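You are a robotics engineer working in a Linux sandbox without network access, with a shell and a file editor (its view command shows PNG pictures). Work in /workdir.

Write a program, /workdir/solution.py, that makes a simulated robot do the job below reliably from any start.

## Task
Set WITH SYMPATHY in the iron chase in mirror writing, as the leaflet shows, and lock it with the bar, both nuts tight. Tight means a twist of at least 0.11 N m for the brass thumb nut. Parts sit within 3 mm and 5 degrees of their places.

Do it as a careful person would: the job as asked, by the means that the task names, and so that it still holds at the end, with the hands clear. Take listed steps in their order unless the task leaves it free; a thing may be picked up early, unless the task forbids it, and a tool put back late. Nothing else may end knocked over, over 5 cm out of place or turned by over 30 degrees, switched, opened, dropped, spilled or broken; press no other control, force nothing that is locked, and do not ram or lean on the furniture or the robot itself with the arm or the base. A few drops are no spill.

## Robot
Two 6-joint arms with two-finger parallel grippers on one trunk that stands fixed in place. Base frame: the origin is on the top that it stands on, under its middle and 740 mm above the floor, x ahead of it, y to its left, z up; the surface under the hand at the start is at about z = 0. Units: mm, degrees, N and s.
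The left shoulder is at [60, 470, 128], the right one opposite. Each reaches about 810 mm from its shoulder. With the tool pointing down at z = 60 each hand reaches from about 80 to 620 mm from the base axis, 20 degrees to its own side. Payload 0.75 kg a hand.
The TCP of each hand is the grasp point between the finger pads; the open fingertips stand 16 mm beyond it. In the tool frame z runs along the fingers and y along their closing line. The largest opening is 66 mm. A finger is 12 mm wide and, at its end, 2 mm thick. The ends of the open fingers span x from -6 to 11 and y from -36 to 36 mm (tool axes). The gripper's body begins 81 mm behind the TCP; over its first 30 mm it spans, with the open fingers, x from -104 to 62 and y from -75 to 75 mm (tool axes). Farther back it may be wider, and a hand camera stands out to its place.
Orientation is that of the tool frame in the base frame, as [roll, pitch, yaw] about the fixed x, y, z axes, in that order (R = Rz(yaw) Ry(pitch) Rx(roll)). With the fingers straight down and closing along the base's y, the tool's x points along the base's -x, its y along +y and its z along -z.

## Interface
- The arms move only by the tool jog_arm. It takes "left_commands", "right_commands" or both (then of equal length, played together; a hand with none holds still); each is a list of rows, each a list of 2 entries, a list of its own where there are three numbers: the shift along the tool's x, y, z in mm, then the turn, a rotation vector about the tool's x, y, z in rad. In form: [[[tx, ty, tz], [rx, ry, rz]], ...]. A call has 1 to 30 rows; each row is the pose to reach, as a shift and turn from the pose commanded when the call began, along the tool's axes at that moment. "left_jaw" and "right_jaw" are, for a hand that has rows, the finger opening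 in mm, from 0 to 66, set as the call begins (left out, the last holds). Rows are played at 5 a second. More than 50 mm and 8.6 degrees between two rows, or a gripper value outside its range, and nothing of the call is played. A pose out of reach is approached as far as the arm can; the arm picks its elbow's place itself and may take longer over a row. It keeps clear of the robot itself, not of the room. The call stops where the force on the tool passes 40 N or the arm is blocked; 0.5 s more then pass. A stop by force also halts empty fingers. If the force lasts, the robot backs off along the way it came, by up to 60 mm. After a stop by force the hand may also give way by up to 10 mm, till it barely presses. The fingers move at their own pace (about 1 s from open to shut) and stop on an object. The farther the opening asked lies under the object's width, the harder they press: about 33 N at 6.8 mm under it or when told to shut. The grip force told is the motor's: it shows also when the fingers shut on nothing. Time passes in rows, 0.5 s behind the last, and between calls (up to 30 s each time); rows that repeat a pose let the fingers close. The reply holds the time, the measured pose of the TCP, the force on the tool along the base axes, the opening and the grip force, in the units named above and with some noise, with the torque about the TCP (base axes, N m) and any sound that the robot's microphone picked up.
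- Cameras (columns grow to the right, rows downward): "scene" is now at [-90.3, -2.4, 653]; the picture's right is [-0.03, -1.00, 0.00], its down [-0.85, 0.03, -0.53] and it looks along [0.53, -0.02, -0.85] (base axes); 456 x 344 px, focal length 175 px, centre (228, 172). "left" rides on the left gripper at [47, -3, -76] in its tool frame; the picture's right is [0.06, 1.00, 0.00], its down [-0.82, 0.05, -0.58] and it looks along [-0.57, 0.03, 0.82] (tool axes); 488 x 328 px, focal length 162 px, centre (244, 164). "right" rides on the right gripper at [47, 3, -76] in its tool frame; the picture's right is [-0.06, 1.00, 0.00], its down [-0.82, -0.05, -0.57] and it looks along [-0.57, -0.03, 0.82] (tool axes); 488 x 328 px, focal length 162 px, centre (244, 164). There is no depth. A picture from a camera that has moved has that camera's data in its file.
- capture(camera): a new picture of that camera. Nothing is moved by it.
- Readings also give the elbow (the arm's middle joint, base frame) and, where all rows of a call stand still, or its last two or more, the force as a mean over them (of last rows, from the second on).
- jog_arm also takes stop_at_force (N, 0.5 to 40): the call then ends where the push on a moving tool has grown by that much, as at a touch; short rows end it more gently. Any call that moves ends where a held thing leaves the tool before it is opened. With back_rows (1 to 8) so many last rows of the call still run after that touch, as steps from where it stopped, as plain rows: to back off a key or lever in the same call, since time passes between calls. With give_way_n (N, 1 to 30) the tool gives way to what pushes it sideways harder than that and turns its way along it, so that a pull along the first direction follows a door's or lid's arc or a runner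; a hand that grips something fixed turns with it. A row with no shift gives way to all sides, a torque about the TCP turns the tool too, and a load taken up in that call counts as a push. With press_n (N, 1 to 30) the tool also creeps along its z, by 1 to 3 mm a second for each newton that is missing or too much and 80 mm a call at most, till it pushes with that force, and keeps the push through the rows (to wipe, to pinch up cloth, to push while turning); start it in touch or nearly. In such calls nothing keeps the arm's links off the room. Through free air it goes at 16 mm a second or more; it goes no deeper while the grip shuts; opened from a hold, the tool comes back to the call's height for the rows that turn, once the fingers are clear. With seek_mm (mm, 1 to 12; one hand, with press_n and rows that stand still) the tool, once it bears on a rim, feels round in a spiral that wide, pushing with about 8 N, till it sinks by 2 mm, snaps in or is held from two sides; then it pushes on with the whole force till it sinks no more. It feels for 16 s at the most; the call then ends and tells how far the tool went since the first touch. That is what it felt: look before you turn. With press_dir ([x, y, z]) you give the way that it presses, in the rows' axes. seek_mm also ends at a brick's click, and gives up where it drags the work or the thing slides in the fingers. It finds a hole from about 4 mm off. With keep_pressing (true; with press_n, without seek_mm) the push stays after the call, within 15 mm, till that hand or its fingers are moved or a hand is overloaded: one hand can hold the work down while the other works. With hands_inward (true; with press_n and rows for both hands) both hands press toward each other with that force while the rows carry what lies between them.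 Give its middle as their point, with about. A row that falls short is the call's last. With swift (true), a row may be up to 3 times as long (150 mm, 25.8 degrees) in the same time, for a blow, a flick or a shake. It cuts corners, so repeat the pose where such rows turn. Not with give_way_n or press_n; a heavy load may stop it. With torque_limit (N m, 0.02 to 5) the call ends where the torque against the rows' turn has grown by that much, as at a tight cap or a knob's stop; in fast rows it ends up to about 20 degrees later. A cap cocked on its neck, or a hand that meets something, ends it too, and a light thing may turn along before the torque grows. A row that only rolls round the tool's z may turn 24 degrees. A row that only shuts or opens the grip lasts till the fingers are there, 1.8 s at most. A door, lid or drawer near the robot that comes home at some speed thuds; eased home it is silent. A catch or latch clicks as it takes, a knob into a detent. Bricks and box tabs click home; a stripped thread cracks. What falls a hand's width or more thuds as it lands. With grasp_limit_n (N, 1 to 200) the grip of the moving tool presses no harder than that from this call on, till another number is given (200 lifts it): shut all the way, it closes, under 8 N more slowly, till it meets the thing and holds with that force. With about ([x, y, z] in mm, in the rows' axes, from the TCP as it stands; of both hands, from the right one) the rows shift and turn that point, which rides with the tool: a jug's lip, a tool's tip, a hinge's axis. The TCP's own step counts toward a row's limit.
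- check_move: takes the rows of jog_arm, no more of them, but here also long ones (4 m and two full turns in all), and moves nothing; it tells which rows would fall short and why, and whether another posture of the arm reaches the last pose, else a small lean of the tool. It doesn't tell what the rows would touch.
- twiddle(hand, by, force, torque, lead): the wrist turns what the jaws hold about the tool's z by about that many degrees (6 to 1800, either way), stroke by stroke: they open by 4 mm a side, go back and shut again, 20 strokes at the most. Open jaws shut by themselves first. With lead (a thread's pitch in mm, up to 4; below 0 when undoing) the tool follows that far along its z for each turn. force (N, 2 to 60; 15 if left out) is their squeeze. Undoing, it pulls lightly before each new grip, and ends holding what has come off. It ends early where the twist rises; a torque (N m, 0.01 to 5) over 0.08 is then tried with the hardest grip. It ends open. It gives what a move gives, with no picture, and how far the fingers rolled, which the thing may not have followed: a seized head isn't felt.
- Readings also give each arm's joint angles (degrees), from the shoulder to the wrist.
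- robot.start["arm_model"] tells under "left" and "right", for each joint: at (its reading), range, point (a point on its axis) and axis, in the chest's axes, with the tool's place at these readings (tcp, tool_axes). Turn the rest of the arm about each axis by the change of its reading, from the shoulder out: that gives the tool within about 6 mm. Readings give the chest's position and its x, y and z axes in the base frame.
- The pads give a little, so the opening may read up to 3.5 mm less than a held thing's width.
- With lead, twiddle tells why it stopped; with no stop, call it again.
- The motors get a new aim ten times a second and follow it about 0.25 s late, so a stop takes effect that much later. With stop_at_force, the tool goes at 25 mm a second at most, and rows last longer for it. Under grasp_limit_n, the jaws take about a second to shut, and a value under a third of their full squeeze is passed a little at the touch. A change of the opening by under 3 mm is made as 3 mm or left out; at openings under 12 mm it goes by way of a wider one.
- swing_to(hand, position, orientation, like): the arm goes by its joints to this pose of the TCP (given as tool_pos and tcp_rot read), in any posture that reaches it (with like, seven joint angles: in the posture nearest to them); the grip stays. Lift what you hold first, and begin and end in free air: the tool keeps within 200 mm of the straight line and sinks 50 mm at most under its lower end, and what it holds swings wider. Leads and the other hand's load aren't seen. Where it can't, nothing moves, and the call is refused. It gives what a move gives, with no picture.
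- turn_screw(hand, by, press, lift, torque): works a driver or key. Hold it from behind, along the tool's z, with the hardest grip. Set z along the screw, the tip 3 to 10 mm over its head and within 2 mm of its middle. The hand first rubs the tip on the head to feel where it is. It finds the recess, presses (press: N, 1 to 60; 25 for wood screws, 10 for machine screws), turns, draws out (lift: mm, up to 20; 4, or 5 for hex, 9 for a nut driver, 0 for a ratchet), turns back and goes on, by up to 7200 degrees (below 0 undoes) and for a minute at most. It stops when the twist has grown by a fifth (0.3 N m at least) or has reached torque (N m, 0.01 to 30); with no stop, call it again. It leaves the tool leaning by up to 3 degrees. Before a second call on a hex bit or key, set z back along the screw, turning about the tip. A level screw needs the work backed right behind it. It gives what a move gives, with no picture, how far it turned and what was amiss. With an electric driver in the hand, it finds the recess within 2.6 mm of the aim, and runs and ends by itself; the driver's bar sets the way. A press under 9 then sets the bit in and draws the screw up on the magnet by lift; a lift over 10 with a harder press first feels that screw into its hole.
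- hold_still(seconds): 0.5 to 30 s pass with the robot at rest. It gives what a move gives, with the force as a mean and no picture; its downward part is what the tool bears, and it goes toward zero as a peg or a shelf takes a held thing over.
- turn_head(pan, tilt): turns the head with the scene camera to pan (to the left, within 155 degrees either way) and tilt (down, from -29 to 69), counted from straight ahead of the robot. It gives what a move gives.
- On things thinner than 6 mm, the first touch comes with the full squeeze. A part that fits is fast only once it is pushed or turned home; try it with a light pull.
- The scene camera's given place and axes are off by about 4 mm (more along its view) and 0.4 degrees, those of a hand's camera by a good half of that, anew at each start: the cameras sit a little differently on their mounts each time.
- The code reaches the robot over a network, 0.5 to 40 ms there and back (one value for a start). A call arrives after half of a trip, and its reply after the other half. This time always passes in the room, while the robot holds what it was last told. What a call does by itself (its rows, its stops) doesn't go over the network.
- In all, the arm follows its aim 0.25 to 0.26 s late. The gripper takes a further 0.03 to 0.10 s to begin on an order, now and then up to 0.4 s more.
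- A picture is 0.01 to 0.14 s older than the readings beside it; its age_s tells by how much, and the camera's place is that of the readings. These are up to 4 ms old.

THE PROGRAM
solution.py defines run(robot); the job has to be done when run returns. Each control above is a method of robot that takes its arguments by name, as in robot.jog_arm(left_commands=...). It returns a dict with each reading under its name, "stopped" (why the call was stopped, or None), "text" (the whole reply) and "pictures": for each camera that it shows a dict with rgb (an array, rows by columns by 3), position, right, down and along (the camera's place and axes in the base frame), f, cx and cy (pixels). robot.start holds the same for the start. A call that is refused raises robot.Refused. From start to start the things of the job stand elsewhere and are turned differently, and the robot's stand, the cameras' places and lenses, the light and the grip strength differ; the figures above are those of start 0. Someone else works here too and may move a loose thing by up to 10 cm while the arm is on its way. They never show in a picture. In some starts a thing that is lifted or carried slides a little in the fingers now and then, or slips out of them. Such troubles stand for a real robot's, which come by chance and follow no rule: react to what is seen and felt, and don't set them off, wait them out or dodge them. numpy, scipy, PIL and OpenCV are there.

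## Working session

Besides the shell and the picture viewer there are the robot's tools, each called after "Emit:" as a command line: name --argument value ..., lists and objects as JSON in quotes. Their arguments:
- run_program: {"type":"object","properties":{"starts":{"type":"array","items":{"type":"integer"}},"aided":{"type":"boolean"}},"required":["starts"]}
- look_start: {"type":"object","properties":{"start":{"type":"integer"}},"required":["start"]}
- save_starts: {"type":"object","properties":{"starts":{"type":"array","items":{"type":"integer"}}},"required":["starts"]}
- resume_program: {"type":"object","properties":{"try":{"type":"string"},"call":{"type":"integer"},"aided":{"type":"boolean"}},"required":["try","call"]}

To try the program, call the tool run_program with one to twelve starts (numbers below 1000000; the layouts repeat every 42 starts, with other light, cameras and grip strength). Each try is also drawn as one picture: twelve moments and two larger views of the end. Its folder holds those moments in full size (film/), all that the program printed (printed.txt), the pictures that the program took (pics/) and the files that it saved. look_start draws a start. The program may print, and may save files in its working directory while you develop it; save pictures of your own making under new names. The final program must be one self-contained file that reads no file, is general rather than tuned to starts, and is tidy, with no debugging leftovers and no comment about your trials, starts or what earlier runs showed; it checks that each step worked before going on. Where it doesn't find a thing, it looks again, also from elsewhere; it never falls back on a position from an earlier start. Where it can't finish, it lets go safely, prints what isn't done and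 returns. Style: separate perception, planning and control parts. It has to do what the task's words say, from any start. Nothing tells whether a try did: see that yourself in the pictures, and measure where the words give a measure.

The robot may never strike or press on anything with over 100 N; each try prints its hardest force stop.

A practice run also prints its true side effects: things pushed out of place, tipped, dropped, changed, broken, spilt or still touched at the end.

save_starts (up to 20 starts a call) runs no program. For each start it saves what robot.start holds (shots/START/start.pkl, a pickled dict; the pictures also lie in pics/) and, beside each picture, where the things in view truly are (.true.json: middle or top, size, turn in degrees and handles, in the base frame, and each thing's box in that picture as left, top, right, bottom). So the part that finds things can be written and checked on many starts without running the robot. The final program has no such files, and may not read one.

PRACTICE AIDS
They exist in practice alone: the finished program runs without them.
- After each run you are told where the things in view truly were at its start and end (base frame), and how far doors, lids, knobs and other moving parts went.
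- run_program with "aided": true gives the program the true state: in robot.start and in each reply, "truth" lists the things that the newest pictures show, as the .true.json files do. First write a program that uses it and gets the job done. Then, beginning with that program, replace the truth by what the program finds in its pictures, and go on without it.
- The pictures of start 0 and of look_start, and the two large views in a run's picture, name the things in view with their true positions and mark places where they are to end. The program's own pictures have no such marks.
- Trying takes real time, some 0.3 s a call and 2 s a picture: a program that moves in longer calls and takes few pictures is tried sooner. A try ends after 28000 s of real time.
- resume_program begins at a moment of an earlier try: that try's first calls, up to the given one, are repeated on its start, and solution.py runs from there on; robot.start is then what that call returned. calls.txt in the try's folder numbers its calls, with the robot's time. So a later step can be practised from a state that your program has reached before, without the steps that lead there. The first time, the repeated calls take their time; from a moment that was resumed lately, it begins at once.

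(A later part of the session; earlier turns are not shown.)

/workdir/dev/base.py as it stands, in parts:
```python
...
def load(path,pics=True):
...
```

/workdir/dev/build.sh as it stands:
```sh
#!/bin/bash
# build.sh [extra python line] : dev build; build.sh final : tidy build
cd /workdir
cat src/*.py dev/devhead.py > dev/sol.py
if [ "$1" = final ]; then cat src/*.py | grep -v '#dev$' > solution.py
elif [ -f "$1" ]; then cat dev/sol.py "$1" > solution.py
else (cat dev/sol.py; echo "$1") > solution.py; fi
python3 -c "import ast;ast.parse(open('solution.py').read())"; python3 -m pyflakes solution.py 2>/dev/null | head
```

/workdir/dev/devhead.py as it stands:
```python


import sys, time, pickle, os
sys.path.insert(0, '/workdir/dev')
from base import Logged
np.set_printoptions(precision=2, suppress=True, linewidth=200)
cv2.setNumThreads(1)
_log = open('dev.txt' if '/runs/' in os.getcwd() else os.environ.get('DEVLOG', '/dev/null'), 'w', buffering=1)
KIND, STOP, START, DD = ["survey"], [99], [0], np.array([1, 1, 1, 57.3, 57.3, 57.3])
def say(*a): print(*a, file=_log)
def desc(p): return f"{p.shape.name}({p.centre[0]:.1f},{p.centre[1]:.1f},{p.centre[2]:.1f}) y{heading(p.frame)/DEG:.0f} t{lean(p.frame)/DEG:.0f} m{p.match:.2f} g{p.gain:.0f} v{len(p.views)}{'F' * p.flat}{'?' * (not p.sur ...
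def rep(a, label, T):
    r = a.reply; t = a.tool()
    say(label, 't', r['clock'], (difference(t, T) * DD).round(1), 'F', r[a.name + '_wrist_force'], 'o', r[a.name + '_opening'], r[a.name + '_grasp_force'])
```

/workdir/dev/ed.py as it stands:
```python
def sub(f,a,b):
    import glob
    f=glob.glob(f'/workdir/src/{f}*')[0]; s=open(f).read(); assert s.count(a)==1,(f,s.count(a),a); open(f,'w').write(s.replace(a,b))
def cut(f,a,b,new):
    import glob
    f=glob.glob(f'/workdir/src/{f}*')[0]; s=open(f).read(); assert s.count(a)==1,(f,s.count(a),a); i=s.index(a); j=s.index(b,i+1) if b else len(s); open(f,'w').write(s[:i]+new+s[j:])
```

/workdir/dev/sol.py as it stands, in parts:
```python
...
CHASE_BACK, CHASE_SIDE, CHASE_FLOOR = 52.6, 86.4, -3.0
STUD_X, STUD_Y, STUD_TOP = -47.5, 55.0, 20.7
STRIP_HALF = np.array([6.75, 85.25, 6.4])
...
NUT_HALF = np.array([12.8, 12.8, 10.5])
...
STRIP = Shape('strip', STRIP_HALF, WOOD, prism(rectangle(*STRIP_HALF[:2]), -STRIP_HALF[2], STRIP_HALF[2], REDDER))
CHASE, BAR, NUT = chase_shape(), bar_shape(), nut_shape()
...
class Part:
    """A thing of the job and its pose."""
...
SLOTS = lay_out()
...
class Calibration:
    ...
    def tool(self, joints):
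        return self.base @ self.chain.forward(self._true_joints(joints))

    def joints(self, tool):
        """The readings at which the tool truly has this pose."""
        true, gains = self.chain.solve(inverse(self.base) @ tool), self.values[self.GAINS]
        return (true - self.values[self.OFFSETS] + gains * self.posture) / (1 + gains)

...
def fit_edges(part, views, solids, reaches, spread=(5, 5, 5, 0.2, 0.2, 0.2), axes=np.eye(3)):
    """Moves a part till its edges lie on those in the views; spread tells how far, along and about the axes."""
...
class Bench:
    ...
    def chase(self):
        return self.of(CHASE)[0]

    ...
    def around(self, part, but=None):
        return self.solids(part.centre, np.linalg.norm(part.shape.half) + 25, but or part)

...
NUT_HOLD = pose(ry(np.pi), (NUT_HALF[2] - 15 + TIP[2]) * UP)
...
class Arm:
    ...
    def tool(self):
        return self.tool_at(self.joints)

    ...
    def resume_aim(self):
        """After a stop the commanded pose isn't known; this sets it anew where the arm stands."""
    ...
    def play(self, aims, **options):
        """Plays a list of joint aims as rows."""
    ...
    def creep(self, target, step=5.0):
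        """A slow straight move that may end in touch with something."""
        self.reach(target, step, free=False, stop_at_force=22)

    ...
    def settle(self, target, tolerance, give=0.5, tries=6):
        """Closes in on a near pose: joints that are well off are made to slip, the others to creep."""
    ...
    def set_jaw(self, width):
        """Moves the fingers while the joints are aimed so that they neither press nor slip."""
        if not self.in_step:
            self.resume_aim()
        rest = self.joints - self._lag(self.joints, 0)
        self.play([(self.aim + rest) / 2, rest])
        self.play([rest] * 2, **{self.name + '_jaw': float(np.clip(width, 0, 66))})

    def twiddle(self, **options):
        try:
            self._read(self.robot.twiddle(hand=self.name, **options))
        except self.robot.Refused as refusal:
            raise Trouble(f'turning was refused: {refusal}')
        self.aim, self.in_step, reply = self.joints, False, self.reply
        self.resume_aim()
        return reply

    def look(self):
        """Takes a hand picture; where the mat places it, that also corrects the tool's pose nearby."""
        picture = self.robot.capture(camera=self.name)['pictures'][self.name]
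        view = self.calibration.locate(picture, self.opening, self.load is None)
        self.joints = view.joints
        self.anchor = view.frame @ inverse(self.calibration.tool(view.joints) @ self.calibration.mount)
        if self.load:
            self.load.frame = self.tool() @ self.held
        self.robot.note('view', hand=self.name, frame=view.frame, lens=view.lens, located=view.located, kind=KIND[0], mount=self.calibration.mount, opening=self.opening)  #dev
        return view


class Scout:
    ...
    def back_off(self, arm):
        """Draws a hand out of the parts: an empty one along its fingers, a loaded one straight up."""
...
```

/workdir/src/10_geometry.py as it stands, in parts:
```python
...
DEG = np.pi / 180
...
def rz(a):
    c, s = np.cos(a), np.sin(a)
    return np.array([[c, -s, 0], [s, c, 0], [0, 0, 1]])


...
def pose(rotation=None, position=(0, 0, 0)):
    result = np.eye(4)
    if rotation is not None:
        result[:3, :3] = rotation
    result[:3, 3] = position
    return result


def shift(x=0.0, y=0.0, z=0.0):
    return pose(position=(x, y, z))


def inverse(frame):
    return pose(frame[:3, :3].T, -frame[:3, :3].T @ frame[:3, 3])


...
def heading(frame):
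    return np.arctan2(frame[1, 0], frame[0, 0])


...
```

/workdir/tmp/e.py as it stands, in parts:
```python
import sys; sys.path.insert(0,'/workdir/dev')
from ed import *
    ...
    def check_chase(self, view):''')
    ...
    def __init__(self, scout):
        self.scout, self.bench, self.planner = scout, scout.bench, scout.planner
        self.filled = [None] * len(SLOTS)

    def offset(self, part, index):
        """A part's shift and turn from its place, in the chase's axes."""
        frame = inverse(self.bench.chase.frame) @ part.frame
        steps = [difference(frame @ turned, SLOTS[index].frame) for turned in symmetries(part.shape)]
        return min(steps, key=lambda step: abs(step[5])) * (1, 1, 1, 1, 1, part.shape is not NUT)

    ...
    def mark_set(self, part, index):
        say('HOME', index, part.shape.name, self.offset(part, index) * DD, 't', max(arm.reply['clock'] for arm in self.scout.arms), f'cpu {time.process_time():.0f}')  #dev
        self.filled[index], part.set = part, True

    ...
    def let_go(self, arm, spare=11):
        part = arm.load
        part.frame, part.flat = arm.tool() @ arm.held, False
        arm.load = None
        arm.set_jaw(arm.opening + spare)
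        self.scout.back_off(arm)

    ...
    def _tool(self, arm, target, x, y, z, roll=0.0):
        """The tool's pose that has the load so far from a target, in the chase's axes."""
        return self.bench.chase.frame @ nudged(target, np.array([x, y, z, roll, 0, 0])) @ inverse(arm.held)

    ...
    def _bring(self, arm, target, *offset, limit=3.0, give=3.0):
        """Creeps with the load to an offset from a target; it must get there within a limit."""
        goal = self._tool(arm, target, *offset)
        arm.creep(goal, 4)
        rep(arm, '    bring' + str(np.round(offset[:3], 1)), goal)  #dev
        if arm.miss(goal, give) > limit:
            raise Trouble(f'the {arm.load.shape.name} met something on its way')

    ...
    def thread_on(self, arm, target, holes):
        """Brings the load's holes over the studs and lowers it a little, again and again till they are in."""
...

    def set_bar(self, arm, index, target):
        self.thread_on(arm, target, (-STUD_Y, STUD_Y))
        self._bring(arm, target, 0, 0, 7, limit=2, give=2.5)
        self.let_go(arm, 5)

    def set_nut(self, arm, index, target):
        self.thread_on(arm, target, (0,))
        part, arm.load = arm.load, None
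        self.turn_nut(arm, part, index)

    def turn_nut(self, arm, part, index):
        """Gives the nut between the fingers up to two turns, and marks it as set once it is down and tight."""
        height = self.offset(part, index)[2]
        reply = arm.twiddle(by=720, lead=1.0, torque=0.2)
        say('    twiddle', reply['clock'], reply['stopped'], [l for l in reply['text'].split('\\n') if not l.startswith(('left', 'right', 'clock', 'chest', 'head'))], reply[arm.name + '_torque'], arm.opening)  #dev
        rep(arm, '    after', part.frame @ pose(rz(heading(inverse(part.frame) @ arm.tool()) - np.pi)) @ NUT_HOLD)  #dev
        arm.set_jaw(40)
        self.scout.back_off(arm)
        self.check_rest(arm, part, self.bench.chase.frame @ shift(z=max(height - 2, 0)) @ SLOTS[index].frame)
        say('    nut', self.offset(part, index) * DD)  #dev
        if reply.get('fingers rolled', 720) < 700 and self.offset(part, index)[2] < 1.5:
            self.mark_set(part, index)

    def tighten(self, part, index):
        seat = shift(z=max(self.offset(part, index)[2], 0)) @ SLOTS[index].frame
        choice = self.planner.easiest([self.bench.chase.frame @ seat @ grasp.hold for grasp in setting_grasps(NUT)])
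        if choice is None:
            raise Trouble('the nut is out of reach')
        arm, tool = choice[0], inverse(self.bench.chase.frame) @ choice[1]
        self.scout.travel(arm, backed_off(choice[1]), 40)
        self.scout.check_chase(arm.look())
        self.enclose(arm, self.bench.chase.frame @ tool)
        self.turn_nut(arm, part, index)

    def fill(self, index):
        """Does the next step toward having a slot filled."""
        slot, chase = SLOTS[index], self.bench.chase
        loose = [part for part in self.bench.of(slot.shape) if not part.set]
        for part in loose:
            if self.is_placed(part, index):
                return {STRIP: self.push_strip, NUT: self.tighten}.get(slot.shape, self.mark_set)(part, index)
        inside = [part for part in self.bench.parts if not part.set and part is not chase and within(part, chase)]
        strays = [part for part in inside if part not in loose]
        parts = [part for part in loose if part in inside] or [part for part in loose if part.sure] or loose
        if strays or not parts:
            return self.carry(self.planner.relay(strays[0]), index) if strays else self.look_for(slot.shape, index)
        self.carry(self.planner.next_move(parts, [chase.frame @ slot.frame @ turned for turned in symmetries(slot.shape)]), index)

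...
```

```bash
cd /workdir; F='seed|view |^    [A-Za-z]+\(|settle|^bench|chase True|held m'; for s in 1 25; do echo == $s; grep -v -E "$F" runs/024_start$s/dev.txt | cut -c1-200 | sed -n '/^move 16/,$p' | head -48; done; python3 - <<'E'
import pickle,sys
sys.path.insert(0,'dev')
L=pickle.load(open('runs/024_start37/log.pkl','rb')) if 0 else None
E
grep -c . runs/024_start37/calls.txt; grep -n check_move runs/024_start37/calls.txt | tail -3 | cut -c1-300
```

```text
== 1
move 16 bar(84.8,-32.8,18.5) y11 t0 m0.91 g267 v7F left cost 1.4 open 36 tilt 12 direct
    pick 0.10635716887204524 bar(84.8,-32.9,18.5) y11 t0 m0.94 g41 v0?
    at t 97.2 [-0.6  1.7 -2.7  0.3  0.3 -0.1] F [-0.4, 0.4, 1.2] o 36.0 0.0
    shut t 102.6 [ 0.3 -0.5 -0.7 -0.1 -0.  -0. ] F [3.0, -4.9, 2.2] o 21.3 32.9
    over t 110.6 [-0.1  0.4  0.9 -0.   0.4 -0.1] F [0.4, -0.6, 0.0] o 21.3 33.4
    peck t 112.5 [ 0.  -0.2 -4.7 -0.1  0.2  0.2] F [0.3, 0.1, 0.1] o 21.3 33.3
    holes [ -0.45  56.21  -4.6    0.08 -53.79  -4.31]
    bring[0 0 7] t 113.8 [ 0.3  0.2 -0.  -0.2  0.2  0.1] F [0.1, -1.1, -0.5] o 21.3 33.5
    rest bar(-90.3,1.1,24.8) y-180 t0 m0.85 g32 v1F [-0.38  0.9   0.   -0.   -0.    0.2 ]
HOME 16 bar [-0.37  0.88  0.   -0.   -0.    0.2 ] t 118.3 cpu 15
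move 17 nut(-131.8,273.3,21.5) y1 t0 m0.80 g118 v7F left cost 0.5 open 40 tilt 0 direct
    pick 0.5227213039517136 nut(-131.8,273.1,21.5) y2 t0 m0.85 g23 v0?
    at t 125.7 [ 0.7 -1.1  1.2 -0.2 -0.3 -0.3] F [1.0, 0.8, 1.7] o 40.3 0.1
    shut t 129.8 [-0.3 -0.2  0.5 -0.1 -0.1  0. ] F [-0.5, -0.5, -1.0] o 0.0 23.8
trouble the grip on the nut failed
TROUBLE the grip on the nut failed
move 17 nut(84.9,-182.8,21.5) y4 t0 m0.91 g118 v7F right cost 0.1 open 40 tilt 0 direct
    pick 0.3559890983729114 nut(84.8,-182.7,21.5) y4 t0 m0.89 g26 v0?
    at t 143.5 [-0.1 -0.3  0.2 -0.1  0.1 -0. ] F [0.7, -0.4, 0.6] o 40.0 0.1
    shut t 145.7 [-0.4 -0.2  0.1 -0.   0.2 -0.1] F [0.7, 1.3, 0.2] o 24.9 33.3
trouble the right arm was stopped: stopped in row 7 (right hand): the held thing left the tool; the commanded pose is now the measured one
search nut [-90.88 -56.18  85.18]
study nut(-42.2,72.4,27.8) y0 t0 m0.43 g8 v7F?
   -> nut(-42.3,72.7,27.8) y2 t0 m0.42 g8 v8F?
TROUBLE the right arm was stopped: stopped in row 7 (right hand): the held thing left the tool; the commanded pose is now the measured one
move 17 nut(-42.3,72.7,27.8) y2 t0 m0.42 g8 v8F? left cost 0.4 open 40 tilt 0 direct
    pick 0.687213706194568 nut(-42.3,72.1,27.8) y3 t0 m0.41 g2 v0?
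    at t 231.7 [ 0.7 -0.7  0.8 -0.3  0.   0. ] F [-0.2, 0.0, 2.0] o 40.0 0.1
    shut t 235.6 [ 0.1 -0.   1.  -0.1  0.2  0. ] F [0.0, -1.1, -0.4] o 20.8 32.9
trouble the grip on the nut failed
TROUBLE the grip on the nut failed
move 17 nut(-42.3,72.1,27.8) y3 t0 m0.42 g8 v8F? left cost 0.5 open 40 tilt 0 direct
    pick 0.8826518500075412 nut(-43.1,72.4,27.8) y3 t0 m0.44 g3 v0?
    at t 246.1 [ 0.7 -0.5  1.  -0.2 -0.2  0.4] F [0.5, -1.5, 2.2] o 39.8 0.1
    shut t 251.5 [ 0.1  0.1  1.3  0.  -0.1 -0.1] F [0.7, -0.7, 0.3] o 20.8 32.8
trouble the grip on the nut failed
TROUBLE the grip on the nut failed
move 17 nut(-43.1,72.4,27.8) y3 t0 m0.42 g8 v8F? left cost 3.4 open 40 tilt 0 direct
    pick 0.7802951506545286 nut(-43.7,71.8,27.8) y3 t0 m0.41 g2 v0?
    at t 263.9 [ 0.4 -1.1  0.8 -0.2 -0.1 -0.1] F [0.0, -1.2, 1.4] o 39.8 0.1
    shut t 267.9 [-0.2 -0.8  0.8 -0.2 -0.  -0.2] F [0.9, -2.2, -0.3] o 20.8 33.4
trouble the grip on the nut failed
TROUBLE the grip on the nut failed
move 17 nut(-43.7,71.8,27.8) y3 t0 m0.42 g8 v8F? left cost 3.5 open 40 tilt 0 direct
    pick 0.8686816432499276 nut(-43.5,71.0,27.8) y2 t0 m0.39 g1 v0?
    at t 278.4 [ 0.2 -0.8  0.8 -0.2 -0.1 -0.1] F [0.4, -0.4, 1.4] o 39.8 0.1
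    shut t 280.6 [-0.  -1.5  0.8 -0.4 -0.1 -0.2] F [1.0, -1.9, 0.1] o 20.8 33.7
trouble the grip on the nut failed
== 25
move 16 bar(71.6,-0.1,18.5) y-0 t0 m0.75 g156 v7F left cost 0.8 open 36 tilt 12 direct
    pick 0.5114892258088407 bar(71.8,0.3,18.5) y-0 t0 m0.81 g32 v0?
    at t 88.2 [-0.3 -0.  -0.  -0.  -0.1  0.1] F [0.3, -0.4, 0.9] o 36.1 0.0
    shut t 90.3 [-0.5  0.1 -0.4  0.2  0.   0.1] F [-1.3, 1.5, 0.6] o 21.3 32.9
    over t 100.7 [-0.2  0.3  0.3  0.  -0.1  0. ] F [0.5, -1.8, -1.3] o 21.3 32.6
    peck t 102.5 [-0.3  0.6 -5.1 -0.1 -0.2  0.2] F [0.1, -0.4, 0.7] o 21.3 33.2
    holes [  0.3   55.21  -5.89   0.44 -54.79  -5.31]
    bring[0 0 7] t 103.9 [ 0.1 -0.2  0.9  0.  -0.2  0. ] F [0.4, 0.3, 0.5] o 21.3 32.6
    rest bar(-3.8,-1.1,24.8) y1 t0 m0.86 g33 v1F [ 0.25 -0.49 -0.    0.    0.    0.12]
HOME 16 bar [-0.24  0.49 -0.   -0.   -0.    0.12] t 108.4 cpu 11
move 17 nut(-35.8,164.0,21.5) y-3 t0 m0.79 g85 v7F left cost 0.1 open 40 tilt 0 direct
    pick 0.3447458232509064 nut(-35.7,164.2,21.5) y-2 t0 m0.78 g20 v0?
    at t 115.7 [ 0.2 -0.7  1.  -0.  -0.   0.2] F [0.9, -0.8, 1.2] o 40.3 0.1
    shut t 118.2 [ 0.6 -1.1  1.2 -0.1 -0.   0.2] F [0.6, -1.5, -0.6] o 24.4 33.2
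    over t 131.6 [-0.2 -0.3 -1.3 -0.1 -0.1  0.1] F [-0.1, 0.4, -1.2] o 24.4 32.9
    peck t 133.3 [-0.2 -0.8 -1.2 -0.3 -0.1  0.1] F [-1.3, 1.9, 12.5] o 24.4 33.6
    holes [ -0.01 -54.29  -1.36]
    over t 137.8 [-0.   0.  -0.2 -0.2 -0.1 -0.2] F [1.6, -2.2, -1.0] o 24.4 32.6
    peck t 139.5 [ 0.6 -0.6 -1.9 -0.3 -0.2 -0. ] F [0.8, 0.6, 8.1] o 24.4 33.0
    holes [ -1.02 -53.75  -1.33]
    over t 147.6 [-0.1 -0.3  1.6 -0.1 -0.  -0. ] F [-0.2, 0.9, -1.8] o 24.4 33.1
    peck t 149.4 [ 0.2 -0.7 -1.6 -0.3 -0.1  0. ] F [-1.3, 0.4, 11.1] o 24.4 33.1
    holes [ -0.05 -53.81  -1.4 ]
    over t 155.7 [-0.2  0.2 -0.3  0.   0.1 -0. ] F [-0.3, 0.2, -1.2] o 24.4 32.6
    peck t 157.4 [ 0.4 -0.3 -1.7 -0.  -0.   0.1] F [-0.9, 0.8, 10.2] o 24.4 32.9
    holes [ -0.09 -53.92  -1.53]
    over t 163.9 [-0.1 -0.4  0.4 -0.1  0.  -0.1] F [1.4, -2.5, -0.3] o 24.4 32.1
    peck t 165.8 [-0.6  1.  -3.5 -0.1 -0.1 -0.2] F [0.4, -1.3, 1.4] o 24.4 32.9
    holes [ -0.42 -56.04  -3.33]
    twiddle 229.4 None ['fingers rolled: 720.0', 'strokes: 5'] [0.12, 0.04, 0.0] 66.1
    after t 230.2 [-3.2 -2.2  0.8 -0.7  1.6 -0. ] F [1.3, -2.3, -1.0] o 66.1 0.0
    rest nut(-5.7,55.4,45.8) y-178 t1 m0.87 g26 v1 [-1.55  1.77 -0.33 -0.63  0.32  1.92]
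    nut [ 0.04 -0.53  3.04  0.63 -0.32  0.  ]
    at t 240.8 [ 0.2 -1.   0.2  0.  -0.   0.2] F [1.2, -0.7, 1.7] o 40.0 0.0
    twiddle 321.1 None ['fingers rolled: 630.0', 'strokes: 5'] [0.04, 0.05, 0.04] 66.1
    after t 321.9 [-7.1  4.1 -0.7  0.5 -0.5  0. ] F [0.6, -1.9, 0.0] o 66.1 0.0
    rest nut(-6.9,57.5,44.0) y180 t7 m0.55 g9 v1 [-1.28  2.64  0.2   6.36 -1.89 -0.88]
    nut [-0.69 -0.56  1.24 -6.33  2.02 -0.  ]
HOME 17 nut [-0.69 -0.56  1.24 -6.33  2.02 -0.  ] t 326.6 cpu 13
move 18 nut(127.7,-131.8,21.5) y5 t0 m0.90 g137 v7F right cost 1.4 open 40 tilt 10 [ -46.  -175.    21.5]
    pick 0.35529727725262095 nut(127.7,-131.8,21.5) y4 t0 m0.92 g23 v0?
    at t 336.9 [-1.4  0.3 -4.  -0.3  0.2 -0.2] F [-1.9, -1.7, 1.3] o 40.0 0.0
    shut t 347.8 [ 1.5 -0.3  0.8 -0.4 -0.1 -0.1] F [-2.6, -2.3, 0.4] o 24.9 32.4
    down t 356.7 [ 0.9  1.5  1.9  0.1 -0.2  0. ] F [-0.7, 0.5, 1.3] o 24.9 32.9
    rest nut(-44.7,-173.3,21.5) y178 t0 m0.84 g20 v1F [ 1.32  1.69 -0.    0.   -0.   -2.18]
move 18 nut(-44.7,-173.3,21.5) y178 t0 m0.84 g20 v1F right cost 0.3 open 40 tilt 0 direct
    pick 0.35221733967348273 nut(-44.7,-173.3,21.5) y177 t0 m0.87 g24 v0?
    at t 365.5 [-0.1  0.5  1.1  0.3 -0.  -0.1] F [0.3, -0.1, 1.3] o 39.8 0.1
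223
191:191 381.2 s check_move
208:208 438.3 s check_move
222:222 514.7 s check_move
```

```bash
cd /workdir
python3 - <<'E'
import sys; sys.path.insert(0,'/workdir/dev')
from ed import *
cut('70','    def twiddle(','    def look(','''    def roll_range(self):
        """How far the wrist can roll each way where it stands."""
        ends = []
        for limit in (-165 * DEG, 165 * DEG):
            paths = [np.linspace(self.joints, np.r_[self.joints[:5], angle], 20)
                     for angle in np.linspace(limit, self.joints[5], 10)]
            ends.append(next(filter(self.permits, paths), paths[-1])[-1, 5])
        return ends

    def roll(self, angle, step=22 * DEG, **options):
        """Turns the wrist alone, to a joint angle."""
        count = int(abs(angle - self.aim[5]) / step) + 1
        self.play(list(np.linspace(self.aim, np.r_[self.aim[:5], angle], count + 1)[1:]), **options)

''')
cut('80','    def set_bar(','    def fill(','''    def set_bar(self, arm, index, target):
        """Threads the bar on the studs and rocks it lengthwise till its ends are between the walls."""
        self.thread_on(arm, target, (-STUD_Y, STUD_Y))
        for x, y in ((-0.5, 0), (-1, 3), (-1, -3), (-2.5, 5), (-2.5, -5), (-2.5, 5)):
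            goal = self._tool(arm, target, x, y, 9)
            arm.creep(goal, 2)
            rep(arm, '    rock', goal)  #dev
            if (arm.tool() - goal)[2, 3] < 2.7:
                break
        self._bring(arm, target, -0.5, 0, 7, limit=2.5)
        self.let_go(arm, 5)

    def set_nut(self, arm, index, target):
        self.thread_on(arm, target, (0,))
        part, arm.load = arm.load, None
        part.frame, part.set = self.bench.chase.frame @ shift(z=THREAD) @ SLOTS[index].frame, True
        self.started[index] = part
        self.turn_nut(arm, part, index)

    def _regrip(self, arm, part, angle):
        """Opens the fingers round a nut, rolls the wrist back to an angle and grips again."""
        arm.set_jaw(2 * NUT_HALF[0] + 9)
        arm.roll(angle)
        hold = part.frame @ NUT_HOLD
        goal = hold @ pose(rz(heading(inverse(hold) @ arm.tool())))
        rep(arm, '    back', goal)  #dev
        arm.settle(goal, 1.2, 1.5, 3)
        arm.set_jaw(0)
        rep(arm, '    shut', goal)  #dev

    def turn_nut(self, arm, part, index):
        low, high = arm.roll_range()
        say('    range', low / DEG, high / DEG, arm.joints / DEG)
        total = 0
        while total < 8 * 2 * np.pi:
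            start, fast = arm.joints[5], total < 3.9 * 2 * np.pi
            try:
                if fast: arm.roll(high, torque_limit=0.15)
                else:
                    while arm.aim[5] < high - 0.01:
                        arm.roll(min(arm.aim[5] + 40 * DEG, high), 6 * DEG, torque_limit=0.15)
                        say('      slow', f'{(total + arm.joints[5] - start) / DEG:.1f} lag {(arm.aim[5] - arm.joints[5]) / DEG:.2f}', arm.reply[arm.name + '_torque'])
            except Trouble as trouble:
                say('    stop', trouble, arm.reply[arm.name + '_torque'], (total + arm.joints[5] - start) / DEG)
                arm.resume_aim()
                for k in range(XTRA[0]):
                    arm.roll(arm.aim[5] + (0.5 if k < 8 else 2) * DEG)
                    say('      more', f'{(total + arm.joints[5] - start) / DEG:.1f} lag {(arm.aim[5] - arm.joints[5]) / DEG:.2f}', arm.reply[arm.name + '_torque'], [l for l in arm.reply['text'].split('\\n') if not l.startswith(('left', 'right', 'clock', 'chest', 'head'))])
                    if arm.aim[5] > 176 * DEG: break
                break
            total += arm.joints[5] - start
            part.frame = shift(z=-(arm.joints[5] - start) / (2 * np.pi) * (total < THREAD * 2 * np.pi)) @ part.frame
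            say('    stroke', f'{total / DEG:.0f} lag {(arm.aim[5] - arm.joints[5]) / DEG:.2f}', arm.reply[arm.name + '_torque'], arm.reply[arm.name + '_wrist_force'], arm.opening)
            self._regrip(arm, part, low)
        arm.set_jaw(2 * NUT_HALF[0] + 9)
        self.scout.back_off(arm)
        view = arm.look()
        self.scout.check_chase(view)
        seen = fit_edges(Part(NUT, part.frame), [view], self.bench.around(part), (5, 3, 2, 1.5), (0.3, 0.3, 4, 1e-4, 1e-4, 1e-4))
        say('    nut', seen.match, self.offset(seen, index) * DD)  #dev
        self.mark_set(part, index)

''')
sub('80',"        self.filled = [None] * len(SLOTS)\n","        self.filled, self.started = [None] * len(SLOTS), {}\n")
sub('20',"STUD_X, STUD_Y, STUD_TOP = -47.5, 55.0, 20.7","STUD_X, STUD_Y, STUD_TOP, THREAD = -47.5, 55.0, 20.7, 5.7")
sub('80',"{STRIP: self.push_strip, NUT: self.tighten}","{STRIP: self.push_strip}")
E
dev/build.sh "START[0]=16; XTRA=[16]"
```

```text
(no output)
```

Emit:
run_program --starts '[0,7,37,25]' --aided true

```text
start 0: the program ran to its end; ended at 487 s after 431 calls; force stops 0; side effects: none; picture: runs/025_start0/film.png
truly, at the start (base frame, mm): iron chase middle [297.0, 35.0, 26.0], turned -90.0 degrees; butterfly block middle [219.0, -358.0, 23.0], turned -98.0 degrees; letter w block middle [169.0, 309.0, 12.0], turned 58.0 degrees; letter i block middle [366.0, -172.0, 23.0], turned -158.0 degrees; letter t block middle [304.0, 192.0, 23.0], turned 179.0 degrees; letter h block middle [236.0, -108.0, 23.0], turned -139.0 degrees; butterfly block middle [264.0, 457.0, 18.0], turned -118.0 degrees; letter s block middle [218.0, 183.0, 23.0], turned 167.0 degrees; letter y block middle [338.0, -239.0, 23.0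], turned 2.0 degrees; letter m block middle [201.0, 124.0, 23.0], turned 168.0 degrees; letter p block middle [158.0, -366.0, 12.0], turned -95.0 degrees; letter a block middle [266.0, 375.0, 23.0], turned 10.0 degrees; letter t block middle [464.0, -191.0, 23.0], turned 59.0 degrees; letter h block middle [431.0, 168.0, 23.0], turned -179.0 degrees; letter y block middle [158.0, -75.0, 12.0], turned -166.0 degrees; spacing strip middle [422.0, 315.0, 18.0], turned -123.0 degrees
truly, at the end (base frame, mm): iron chase middle [297.0, 37.0, 26.0], turned -91.0 degrees; butterfly block middle [219.0, -358.0, 23.0], turned -98.0 degrees; letter w block middle [169.0, 309.0, 12.0], turned 58.0 degrees; letter i block middle [366.0, -172.0, 23.0], turned -158.0 degrees; letter t block middle [304.0, 192.0, 23.0], turned 179.0 degrees; letter h block middle [236.0, -108.0, 23.0], turned -139.0 degrees; butterfly block middle [264.0, 457.0, 18.0], turned -118.0 degrees; letter s block middle [218.0, 183.0, 23.0], turned 167.0 degrees; letter y block middle [338.0, -239.0, 23.0], turned 2.0 degrees; letter m block middle [201.0, 124.0, 23.0], turned 168.0 degrees; letter p block middle [158.0, -366.0, 12.0], turned -95.0 degrees; letter a block middle [266.0, 375.0, 23.0], turned 10.0 degrees; letter t block middle [464.0, -191.0, 23.0], turned 59.0 degrees; letter h block middle [431.0, 168.0, 23.0], turned -179.0 degrees; letter y block middle [158.0, -75.0, 12.0], turned -166.0 degrees; spacing strip middle [422.0, 315.0, 18.0], turned -123.0 degrees

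start 7: the program ran to its end; ended at 815 s after 1185 calls; force stops 0; side effects: none; picture: runs/025_start7/film.png
truly, at the start (base frame, mm): iron chase middle [297.0, 135.0, 26.0], turned -90.0 degrees; butterfly block middle [157.0, -108.0, 12.0], turned -42.0 degrees; letter w block middle [188.0, 438.0, 19.0], turned -130.0 degrees; letter i block middle [471.0, 132.0, 23.0], turned 26.0 degrees; letter t block middle [432.0, 299.0, 23.0], turned -29.0 degrees; letter h block middle [172.0, 7.0, 11.0], turned 25.0 degrees; butterfly block middle [303.0, 555.0, 12.0], turned -10.0 degrees; letter s block middle [273.0, 268.0, 23.0], turned 158.0 degrees; letter y block middle [441.0, -96.0, 23.0], turned -23.0 degrees; letter m block middle [206.0, 331.0, 23.0], turned 6.0 degrees; letter p block middle [210.0, -294.0, 10.0], turned 104.0 degrees; letter a block middle [202.0, 522.0, 23.0], turned 149.0 degrees; letter t block middle [427.0, -198.0, 23.0], turned -37.0 degrees; letter h block middle [170.0, 212.0, 15.0], turned 87.0 degrees; letter y block middle [274.0, -195.0, 23.0], turned -62.0 degrees; spacing strip middle [443.0, 384.0, 18.0], turned 175.0 degrees
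truly, at the end (base frame, mm): iron chase middle [296.0, 106.0, 26.0], turned -82.0 degrees; butterfly block middle [157.0, -108.0, 12.0], turned -42.0 degrees; letter w block middle [188.0, 438.0, 19.0], turned -131.0 degrees; letter i block middle [471.0, 132.0, 23.0], turned 26.0 degrees; letter t block middle [432.0, 299.0, 23.0], turned -29.0 degrees; letter h block middle [172.0, 7.0, 11.0], turned 25.0 degrees; butterfly block middle [303.0, 555.0, 12.0], turned -10.0 degrees; letter s block middle [273.0, 268.0, 23.0], turned 158.0 degrees; letter y block middle [441.0, -96.0, 23.0], turned -23.0 degrees; letter m block middle [206.0, 331.0, 23.0], turned 6.0 degrees; letter p block middle [210.0, -294.0, 10.0], turned 104.0 degrees; letter a block middle [202.0, 522.0, 23.0], turned 149.0 degrees; letter t block middle [427.0, -198.0, 23.0], turned -37.0 degrees; letter h block middle [170.0, 212.0, 15.0], turned 87.0 degrees; letter y block middle [274.0, -195.0, 23.0], turned -62.0 degrees; spacing strip middle [443.0, 384.0, 18.0], turned 175.0 degrees
Not done: the nut could not be set

start 37: the program ran to its end; ended at 452 s after 395 calls; force stops 0; side effects: none; picture: runs/025_start37/film.png
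truly, at the start (base frame, mm): iron chase middle [284.0, -76.0, 26.0], turned -78.0 degrees; butterfly block middle [157.0, -291.0, 12.0], turned -114.0 degrees; letter w block middle [170.0, 229.0, 12.0], turned 143.0 degrees; letter i block middle [430.0, -213.0, 23.0], turned 140.0 degrees; letter t block middle [419.0, 105.0, 23.0], turned 156.0 degrees; letter h block middle [217.0, -248.0, 23.0], turned 49.0 degrees; butterfly block middle [251.0, 322.0, 23.0], turned 6.0 degrees; letter s block middle [300.0, 129.0, 23.0], turned -113.0 degrees; letter y block middle [414.0, -288.0, 23.0], turned 23.0 degrees; letter m block middle [272.0, 201.0, 23.0], turned 82.0 degrees; letter p block middle [166.0, -65.0, 12.0], turned 46.0 degrees; letter a block middle [176.0, 317.0, 12.0], turned -152.0 degrees; letter t block middle [460.0, -349.0, 23.0], turned -50.0 degrees; letter h block middle [369.0, 77.0, 23.0], turned 141.0 degrees; letter y block middle [178.0, -358.0, 12.0], turned -155.0 degrees; spacing strip middle [458.0, 195.0, 18.0], turned -3.0 degrees
truly, at the end (base frame, mm): iron chase middle [284.0, -76.0, 26.0], turned -78.0 degrees; butterfly block middle [157.0, -291.0, 12.0], turned -114.0 degrees; letter w block middle [170.0, 229.0, 12.0], turned 143.0 degrees; letter i block middle [430.0, -213.0, 23.0], turned 140.0 degrees; letter t block middle [419.0, 105.0, 23.0], turned 156.0 degrees; letter h block middle [217.0, -248.0, 23.0], turned 49.0 degrees; butterfly block middle [251.0, 322.0, 23.0], turned 6.0 degrees; letter s block middle [300.0, 129.0, 23.0], turned -113.0 degrees; letter y block middle [414.0, -288.0, 23.0], turned 23.0 degrees; letter m block middle [272.0, 201.0, 23.0], turned 82.0 degrees; letter p block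 middle [166.0, -65.0, 12.0], turned 46.0 degrees; letter a block middle [176.0, 317.0, 12.0], turned -152.0 degrees; letter t block middle [460.0, -349.0, 23.0], turned -50.0 degrees; letter h block middle [369.0, 77.0, 23.0], turned 141.0 degrees; letter y block middle [178.0, -358.0, 12.0], turned -155.0 degrees; spacing strip middle [458.0, 195.0, 18.0], turned -3.0 degrees

start 25: the program ran to its end; ended at 606 s after 610 calls; force stops 0; side effects: none; picture: runs/025_start25/film.png
truly, at the start (base frame, mm): iron chase middle [288.0, 34.0, 26.0], turned 90.0 degrees; butterfly block middle [178.0, -181.0, 12.0], turned 84.0 degrees; letter w block middle [146.0, 333.0, 12.0], turned 123.0 degrees; letter i block middle [416.0, -162.0, 23.0], turned 176.0 degrees; letter t block middle [426.0, 234.0, 23.0], turned 14.0 degrees; letter h block middle [232.0, -354.0, 23.0], turned 57.0 degrees; butterfly block middle [302.0, 353.0, 23.0], turned -2.0 degrees; letter s block middle [249.0, 173.0, 23.0], turned 104.0 degrees; letter y block middle [454.0, -212.0, 23.0], turned -12.0 degrees; letter m block middle [246.0, 290.0, 23.0], turned 7.0 degrees; letter p block middle [162.0, -36.0, 12.0], turned 150.0 degrees; letter a block middle [242.0, 425.0, 23.0], turned -103.0 degrees; letter t block middle [346.0, -250.0, 23.0], turned 85.0 degrees; letter h block middle [205.0, 231.0, 23.0], turned -52.0 degrees; letter y block middle [172.0, -254.0, 12.0], turned 6.0 degrees; spacing strip middle [397.0, 375.0, 18.0], turned -88.0 degrees
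truly, at the end (base frame, mm): iron chase middle [289.0, 34.0, 26.0], turned 90.0 degrees; butterfly block middle [178.0, -181.0, 12.0], turned 84.0 degrees; letter w block middle [146.0, 333.0, 12.0], turned 123.0 degrees; letter i block middle [416.0, -162.0, 23.0], turned 176.0 degrees; letter t block middle [426.0, 234.0, 23.0], turned 14.0 degrees; letter h block middle [232.0, -354.0, 23.0], turned 57.0 degrees; butterfly block middle [302.0, 353.0, 23.0], turned -2.0 degrees; letter s block middle [249.0, 173.0, 23.0], turned 104.0 degrees; letter y block middle [454.0, -212.0, 23.0], turned -12.0 degrees; letter m block middle [246.0, 290.0, 23.0], turned 7.0 degrees; letter p block middle [162.0, -36.0, 12.0], turned 150.0 degrees; letter a block middle [242.0, 425.0, 23.0], turned -103.0 degrees; letter t block middle [346.0, -250.0, 23.0], turned 85.0 degrees; letter h block middle [205.0, 231.0, 23.0], turned -51.0 degrees; letter y block middle [172.0, -254.0, 12.0], turned 6.0 degrees; spacing strip middle [397.0, 375.0, 18.0], turned -88.0 degrees
Not done: the bar could not be set
```

```bash
cd /workdir; F='seed|view |^    [A-Za-z]+\(|settle|^bench|chase True|held m'; for s in 0; do echo == $s; grep -v -E "$F" runs/025_start$s/dev.txt | cut -c1-200 | sed -n '/^move 16/,$p' | grep -v -E "^    (shut|pick)" | head -120; done
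```

```text
== 0
move 16 bar(71.9,0.0,18.5) y-0 t0 m0.86 g249 v7F left cost 0.8 open 36 tilt 12 direct
    at t 77.6 [-1.5  1.  -2.3  0.3  0.1  0.2] F [-0.5, 0.6, 1.3] o 36.0 0.1
    over t 95.9 [-0.  -0.3 -0.7  0.1  0.1  0.1] F [-0.3, -1.6, -2.0] o 21.4 32.8
    peck t 97.6 [-0.1  0.2 -5.1 -0.1 -0.   0.1] F [0.4, 0.3, 0.1] o 21.4 33.3
    holes [  0.05 -55.75  -5.35  -0.57  54.25  -5.29]
    rock t 99.5 [ 0.9 -1.3  4.9 -0.3  0.   0.2] F [-2.2, 5.8, 15.0] o 21.4 32.8
    rock t 101.3 [ 0.5 -2.6  2.2 -0.3 -0.   0.2] F [2.5, -7.1, -2.4] o 21.4 33.1
    bring[-0.5  0.   7. ] t 102.4 [ 0.1  0.4  1.1 -0.2 -0.1 -0.1] F [-1.3, 3.6, -1.0] o 21.4 33.0
    rest bar(-90.5,1.2,24.8) y-0 t0 m0.87 g32 v1F [-0.78  0.6  -0.   -0.   -0.    0.02]
HOME 16 bar [-0.57  0.74  0.   -0.   -0.   -0.5 ] t 107.0 cpu 13
move 17 nut(30.0,135.0,21.5) y1 t0 m0.91 g112 v7F left cost 0.3 open 40 tilt 0 direct
    at t 116.4 [-1.   0.5  1.5 -0.3 -0.  -0.3] F [0.3, 0.8, 2.1] o 40.3 0.1
    over t 143.7 [ 0.4 -0.2 -1.1  0.  -0.1  0.1] F [-1.0, 1.4, -2.0] o 24.2 33.6
    peck t 145.3 [-0.  -0.1 -3.5 -0.2 -0.   0.1] F [-0.6, 1.3, 0.1] o 24.2 33.5
    holes [ -0.25 -55.57  -2.35]
    range -165.0 165.0 [-67.87  48.55  54.28  -3.74  76.56 140.59]
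    stroke 24 lag 0.29 [0.12, 0.02, 0.01] [1.3, -2.4, 8.7] 24.2
    back t 152.1 [ 0.5  0.9  5.  -0.  -0.2  0. ] F [-0.1, 1.3, -1.5] o 34.4 0.1
    stroke 353 lag 0.66 [-0.06, 0.03, 0.05] [0.8, -2.0, -1.7] 24.2
    back t 166.7 [ 1.5  0.6  1.6 -0.1 -0.3  0. ] F [-1.9, 2.4, -0.7] o 34.4 0.2
    stroke 683 lag 0.37 [0.13, -0.07, 0.01] [-0.6, -1.1, -0.5] 24.2
    back t 179.9 [0.2 0.7 1.8 0.1 0.1 0. ] F [-0.2, -0.6, 0.1] o 34.4 0.1
    stroke 1012 lag 0.63 [0.12, -0.09, 0.01] [1.0, -4.1, 3.3] 24.2
    back t 191.1 [ 0.8  0.2  1.3 -0.1  0.  -0. ] F [0.3, -0.1, -1.4] o 34.4 0.1
    stroke 1341 lag 0.57 [0.05, -0.04, 0.0] [-0.2, -1.2, 0.1] 24.2
    back t 202.3 [ 1.1 -0.5  2.2 -0.3 -0.1  0. ] F [1.9, -3.6, 0.3] o 34.4 0.1
    stroke 1670 lag 0.37 [-0.11, -0.07, 0.0] [-0.5, 0.2, -0.5] 24.5
    back t 215.2 [ 0.3  0.   1.8 -0.4 -0.1  0. ] F [0.6, -3.6, 0.2] o 34.4 0.0
      slow 1709.9 lag 0.52 [-0.1, 0.08, 0.02]
      slow 1750.2 lag 0.21 [-0.22, -0.09, 0.03]
      slow 1790.0 lag 0.35 [-0.21, 0.03, 0.04]
      slow 1830.1 lag 0.29 [-0.09, -0.07, 0.03]
      slow 1870.1 lag 0.28 [-0.01, -0.07, 0.03]
      slow 1910.0 lag 0.42 [0.15, 0.01, 0.05]
      slow 1949.8 lag 0.62 [-0.09, 0.06, 0.01]
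      slow 1990.1 lag 0.27 [0.12, 0.0, -0.02]
      slow 1999.6 lag 0.39 [0.06, -0.01, 0.01]
    stroke 2000 lag 0.39 [0.06, -0.01, 0.01] [-0.2, -0.2, 0.5] 24.2
    back t 239.6 [ 1.  -0.2  1.7 -0.4 -0.2  0. ] F [1.0, -1.9, 0.6] o 34.4 0.2
      slow 2039.3 lag 0.46 [-0.08, 0.1, 0.0]
      slow 2079.4 lag 0.34 [-0.18, -0.12, 0.07]
      slow 2119.4 lag 0.35 [-0.18, 0.0, 0.04]
      slow 2159.1 lag 0.66 [-0.09, -0.09, 0.09]
    stop the left arm was stopped: stopped in row 5 (left hand): the torque grew by the amount asked; the commanded pose is now the measured one [-0.15, -0.07, -0.16] 2181.8859026252803
      more 2181.8 lag 0.60 [-0.01, -0.14, 0.1] []
      more 2181.9 lag 1.00 [-0.12, -0.22, 0.17] []
      more 2181.9 lag 1.46 [0.01, 0.13, 0.13] []
      more 2182.4 lag 1.47 [-0.08, -0.14, 0.28] []
      more 2182.7 lag 1.67 [0.0, 0.05, 0.24] []
      more 2183.0 lag 1.87 [-0.05, -0.01, 0.3] []
      more 2183.3 lag 2.13 [-0.02, 0.03, 0.28] []
      more 2183.6 lag 2.33 [-0.07, -0.05, 0.33] []
      more 2185.3 lag 2.54 [-0.1, 0.04, 0.32] []
      more 2187.2 lag 2.71 [0.12, 0.01, 0.37] []
      more 2189.2 lag 2.70 [0.19, 0.05, 0.4] []
      more 2191.1 lag 2.78 [-0.1, 0.08, 0.41] []
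      more 2193.2 lag 2.67 [0.15, 0.03, 0.36] []
      more 2195.6 lag 2.25 [-0.12, 0.02, 0.35] []
      more 2197.2 lag 2.65 [0.07, -0.01, 0.36] []
      more 2199.8 lag 2.07 [-0.1, -0.05, 0.28] []
    nut 0.8203181912886656 [-0.1  -0.03 -0.68 -0.   -0.   -0.  ]
HOME 17 nut [-0.   -0.    0.15 -0.   -0.    0.  ] t 268.3 cpu 15
move 18 nut(-1.8,-148.8,21.5) y3 t0 m0.88 g130 v7F left cost 3.9 open 40 tilt 30 [92.   50.   23.37]
    at t 278.2 [-0.2  1.8 -0.5  0.2  0.  -0. ] F [-2.0, 5.6, 1.1] o 40.3 0.0
    down t 289.2 [ 0.5 -0.4 -1.1  0.2 -0.1 -0.3] F [0.0, -0.4, 1.1] o 24.8 32.8
    rest nut(91.5,51.2,21.5) y-29 t0 m0.91 g29 v1F [-0.48  1.23 -0.   -0.    0.    1.08]
move 18 nut(91.5,51.2,21.5) y-29 t0 m0.91 g29 v1F left cost 0.3 open 40 tilt 0 direct
    at t 302.6 [ 0.3 -0.6  0.8 -0.3 -0.1 -0.1] F [0.1, -0.6, 1.2] o 40.0 0.0
    over t 321.4 [-0.6 -0.   1.7  0.1  0.1 -0.1] F [-1.1, 1.9, -2.1] o 25.1 33.3
    peck t 323.3 [ 0.4 -1.8 -0.9 -0.4 -0.3  0.2] F [-1.9, 2.9, 14.7] o 25.1 33.0
    holes [ 0.1  53.4  -0.95]
    over t 334.9 [ 0.1 -0.4  0.8 -0.  -0.2  0.2] F [-0.8, 1.8, -1.3] o 25.1 33.0
    peck t 336.7 [ 0.6 -2.5 -1.5 -0.1 -0.1  0. ] F [-0.1, 0.6, 11.9] o 25.1 33.0
    holes [ 0.01 52.89 -1.03]
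    over t 348.3 [ 0.5 -0.5  0.5 -0.1 -0.  -0.2] F [-1.2, 1.1, -1.1] o 25.1 33.3
    peck t 350.1 [ 0.2 -0.9 -1.  -0.3 -0.  -0. ] F [-1.1, 2.6, 13.9] o 25.1 32.8
    holes [-0.05 53.96 -0.76]
    over t 361.9 [-0.   0.6 -0.3  0.1  0.1 -0. ] F [0.0, -1.3, -1.5] o 25.1 32.9
    peck t 363.5 [ 0.1  0.4 -4.1 -0.1 -0.2 -0.1] F [0.8, -0.5, 5.8] o 25.1 33.1
    holes [ 0.16 55.94 -4.05]
    range -165.0 165.0 [-62.32  29.63  86.53  -3.95  63.08 -93.57]
    stroke 258 lag 0.39 [-0.11, 0.19, 0.0] [1.1, -2.7, 2.4] 25.1
    back t 372.2 [ 0.4 -0.1  0.3 -0.7 -0.3  0. ] F [0.6, -2.3, 0.0] o 35.0 0.1
    stroke 587 lag 0.35 [-0.05, 0.04, -0.05] [0.9, -2.9, -3.2] 25.1
    back t 383.4 [ 0.8  0.4  0.8 -0.9 -0.2  0. ] F [0.4, -1.7, 0.3] o 35.0 0.0
    stroke 916 lag 0.46 [0.01, 0.07, -0.02] [1.8, -3.1, 0.3] 24.8
    back t 394.6 [ 0.6  1.   1.1 -1.  -0.2 -0. ] F [-0.1, -1.0, -0.6] o 35.0 0.0
    stroke 1245 lag 0.54 [0.02, 0.17, 0.05] [0.4, -1.2, 0.1] 24.8
    back t 406.0 [ 0.6  1.3  1.8 -1.  -0.3  0. ] F [2.0, -2.1, 0.1] o 35.0 0.1
    stroke 1575 lag 0.45 [-0.13, -0.14, 0.07] [0.2, -1.9, -2.7] 24.5
    back t 420.7 [1.8 1.3 1.9 0.1 0.2 0. ] F [-1.0, 0.8, -1.8] o 34.4 0.0
      slow 1614.4 lag 0.46 [-0.05, -0.16, 0.03]
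      slow 1654.3 lag 0.53 [-0.21, -0.1, 0.06]
      slow 1694.3 lag 0.53 [0.02, -0.05, 0.03]
      slow 1734.6 lag 0.26 [0.1, -0.11, 0.03]
      slow 1774.4 lag 0.45 [0.14, -0.15, 0.0]
      slow 1814.4 lag 0.40 [0.05, -0.1, 0.05]
      slow 1853.9 lag 0.87 [-0.03, 0.06, 0.04]
      slow 1894.2 lag 0.58 [0.0, -0.06, -0.03]
      slow 1904.0 lag 0.55 [0.15, -0.03, 0.03]
    stroke 1904 lag 0.55 [0.15, -0.03, 0.03] [0.4, -1.0, -0.3] 24.2
    back t 446.9 [ 2.   2.   1.2  0.2 -0.  -0. ] F [-0.5, 1.0, -1.2] o 34.4 0.1
      slow 1943.5 lag 0.36 [-0.16, -0.16, 0.02]
      slow 1983.2 lag 0.69 [0.1, 0.04, 0.07]
      slow 2023.5 lag 0.39 [-0.12, -0.06, 0.05]
      slow 2063.4 lag 0.51 [0.23, -0.01, 0.01]
      slow 2103.7 lag 0.17 [0.14, -0.23, -0.01]
      slow 2143.5 lag 0.33 [0.22, 0.06, -0.01]
      slow 2183.1 lag 0.74 [0.15, 0.1, 0.1]
    stop the left arm was stopped: stopped in row 4 (left hand): the torque grew by the amount asked; the commanded pose is now the measured one [0.02, 0.08, -0.2] 2202.470404523986
      more 2202.4 lag 0.67 [-0.09, -0.06, 0.08] []
      more 2202.7 lag 0.94 [-0.08, 0.05, 0.2] []
      more 2202.8 lag 1.34 [-0.23, 0.1, 0.2] []
      more 2202.9 lag 1.74 [-0.22, 0.08, 0.26] []
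      more 2203.1 lag 1.97 [0.04, 0.1, 0.24] []
      more 2203.6 lag 2.00 [0.16, 0.03, 0.28] []
      more 2203.9 lag 2.20 [-0.22, 0.07, 0.35] []
      more 2204.2 lag 2.40 [-0.13, 0.09, 0.34] []
      more 2206.6 lag 2.03 [0.12, 0.02, 0.33] []
      more 2207.7 lag 2.88 [0.06, 0.02, 0.43] []
```

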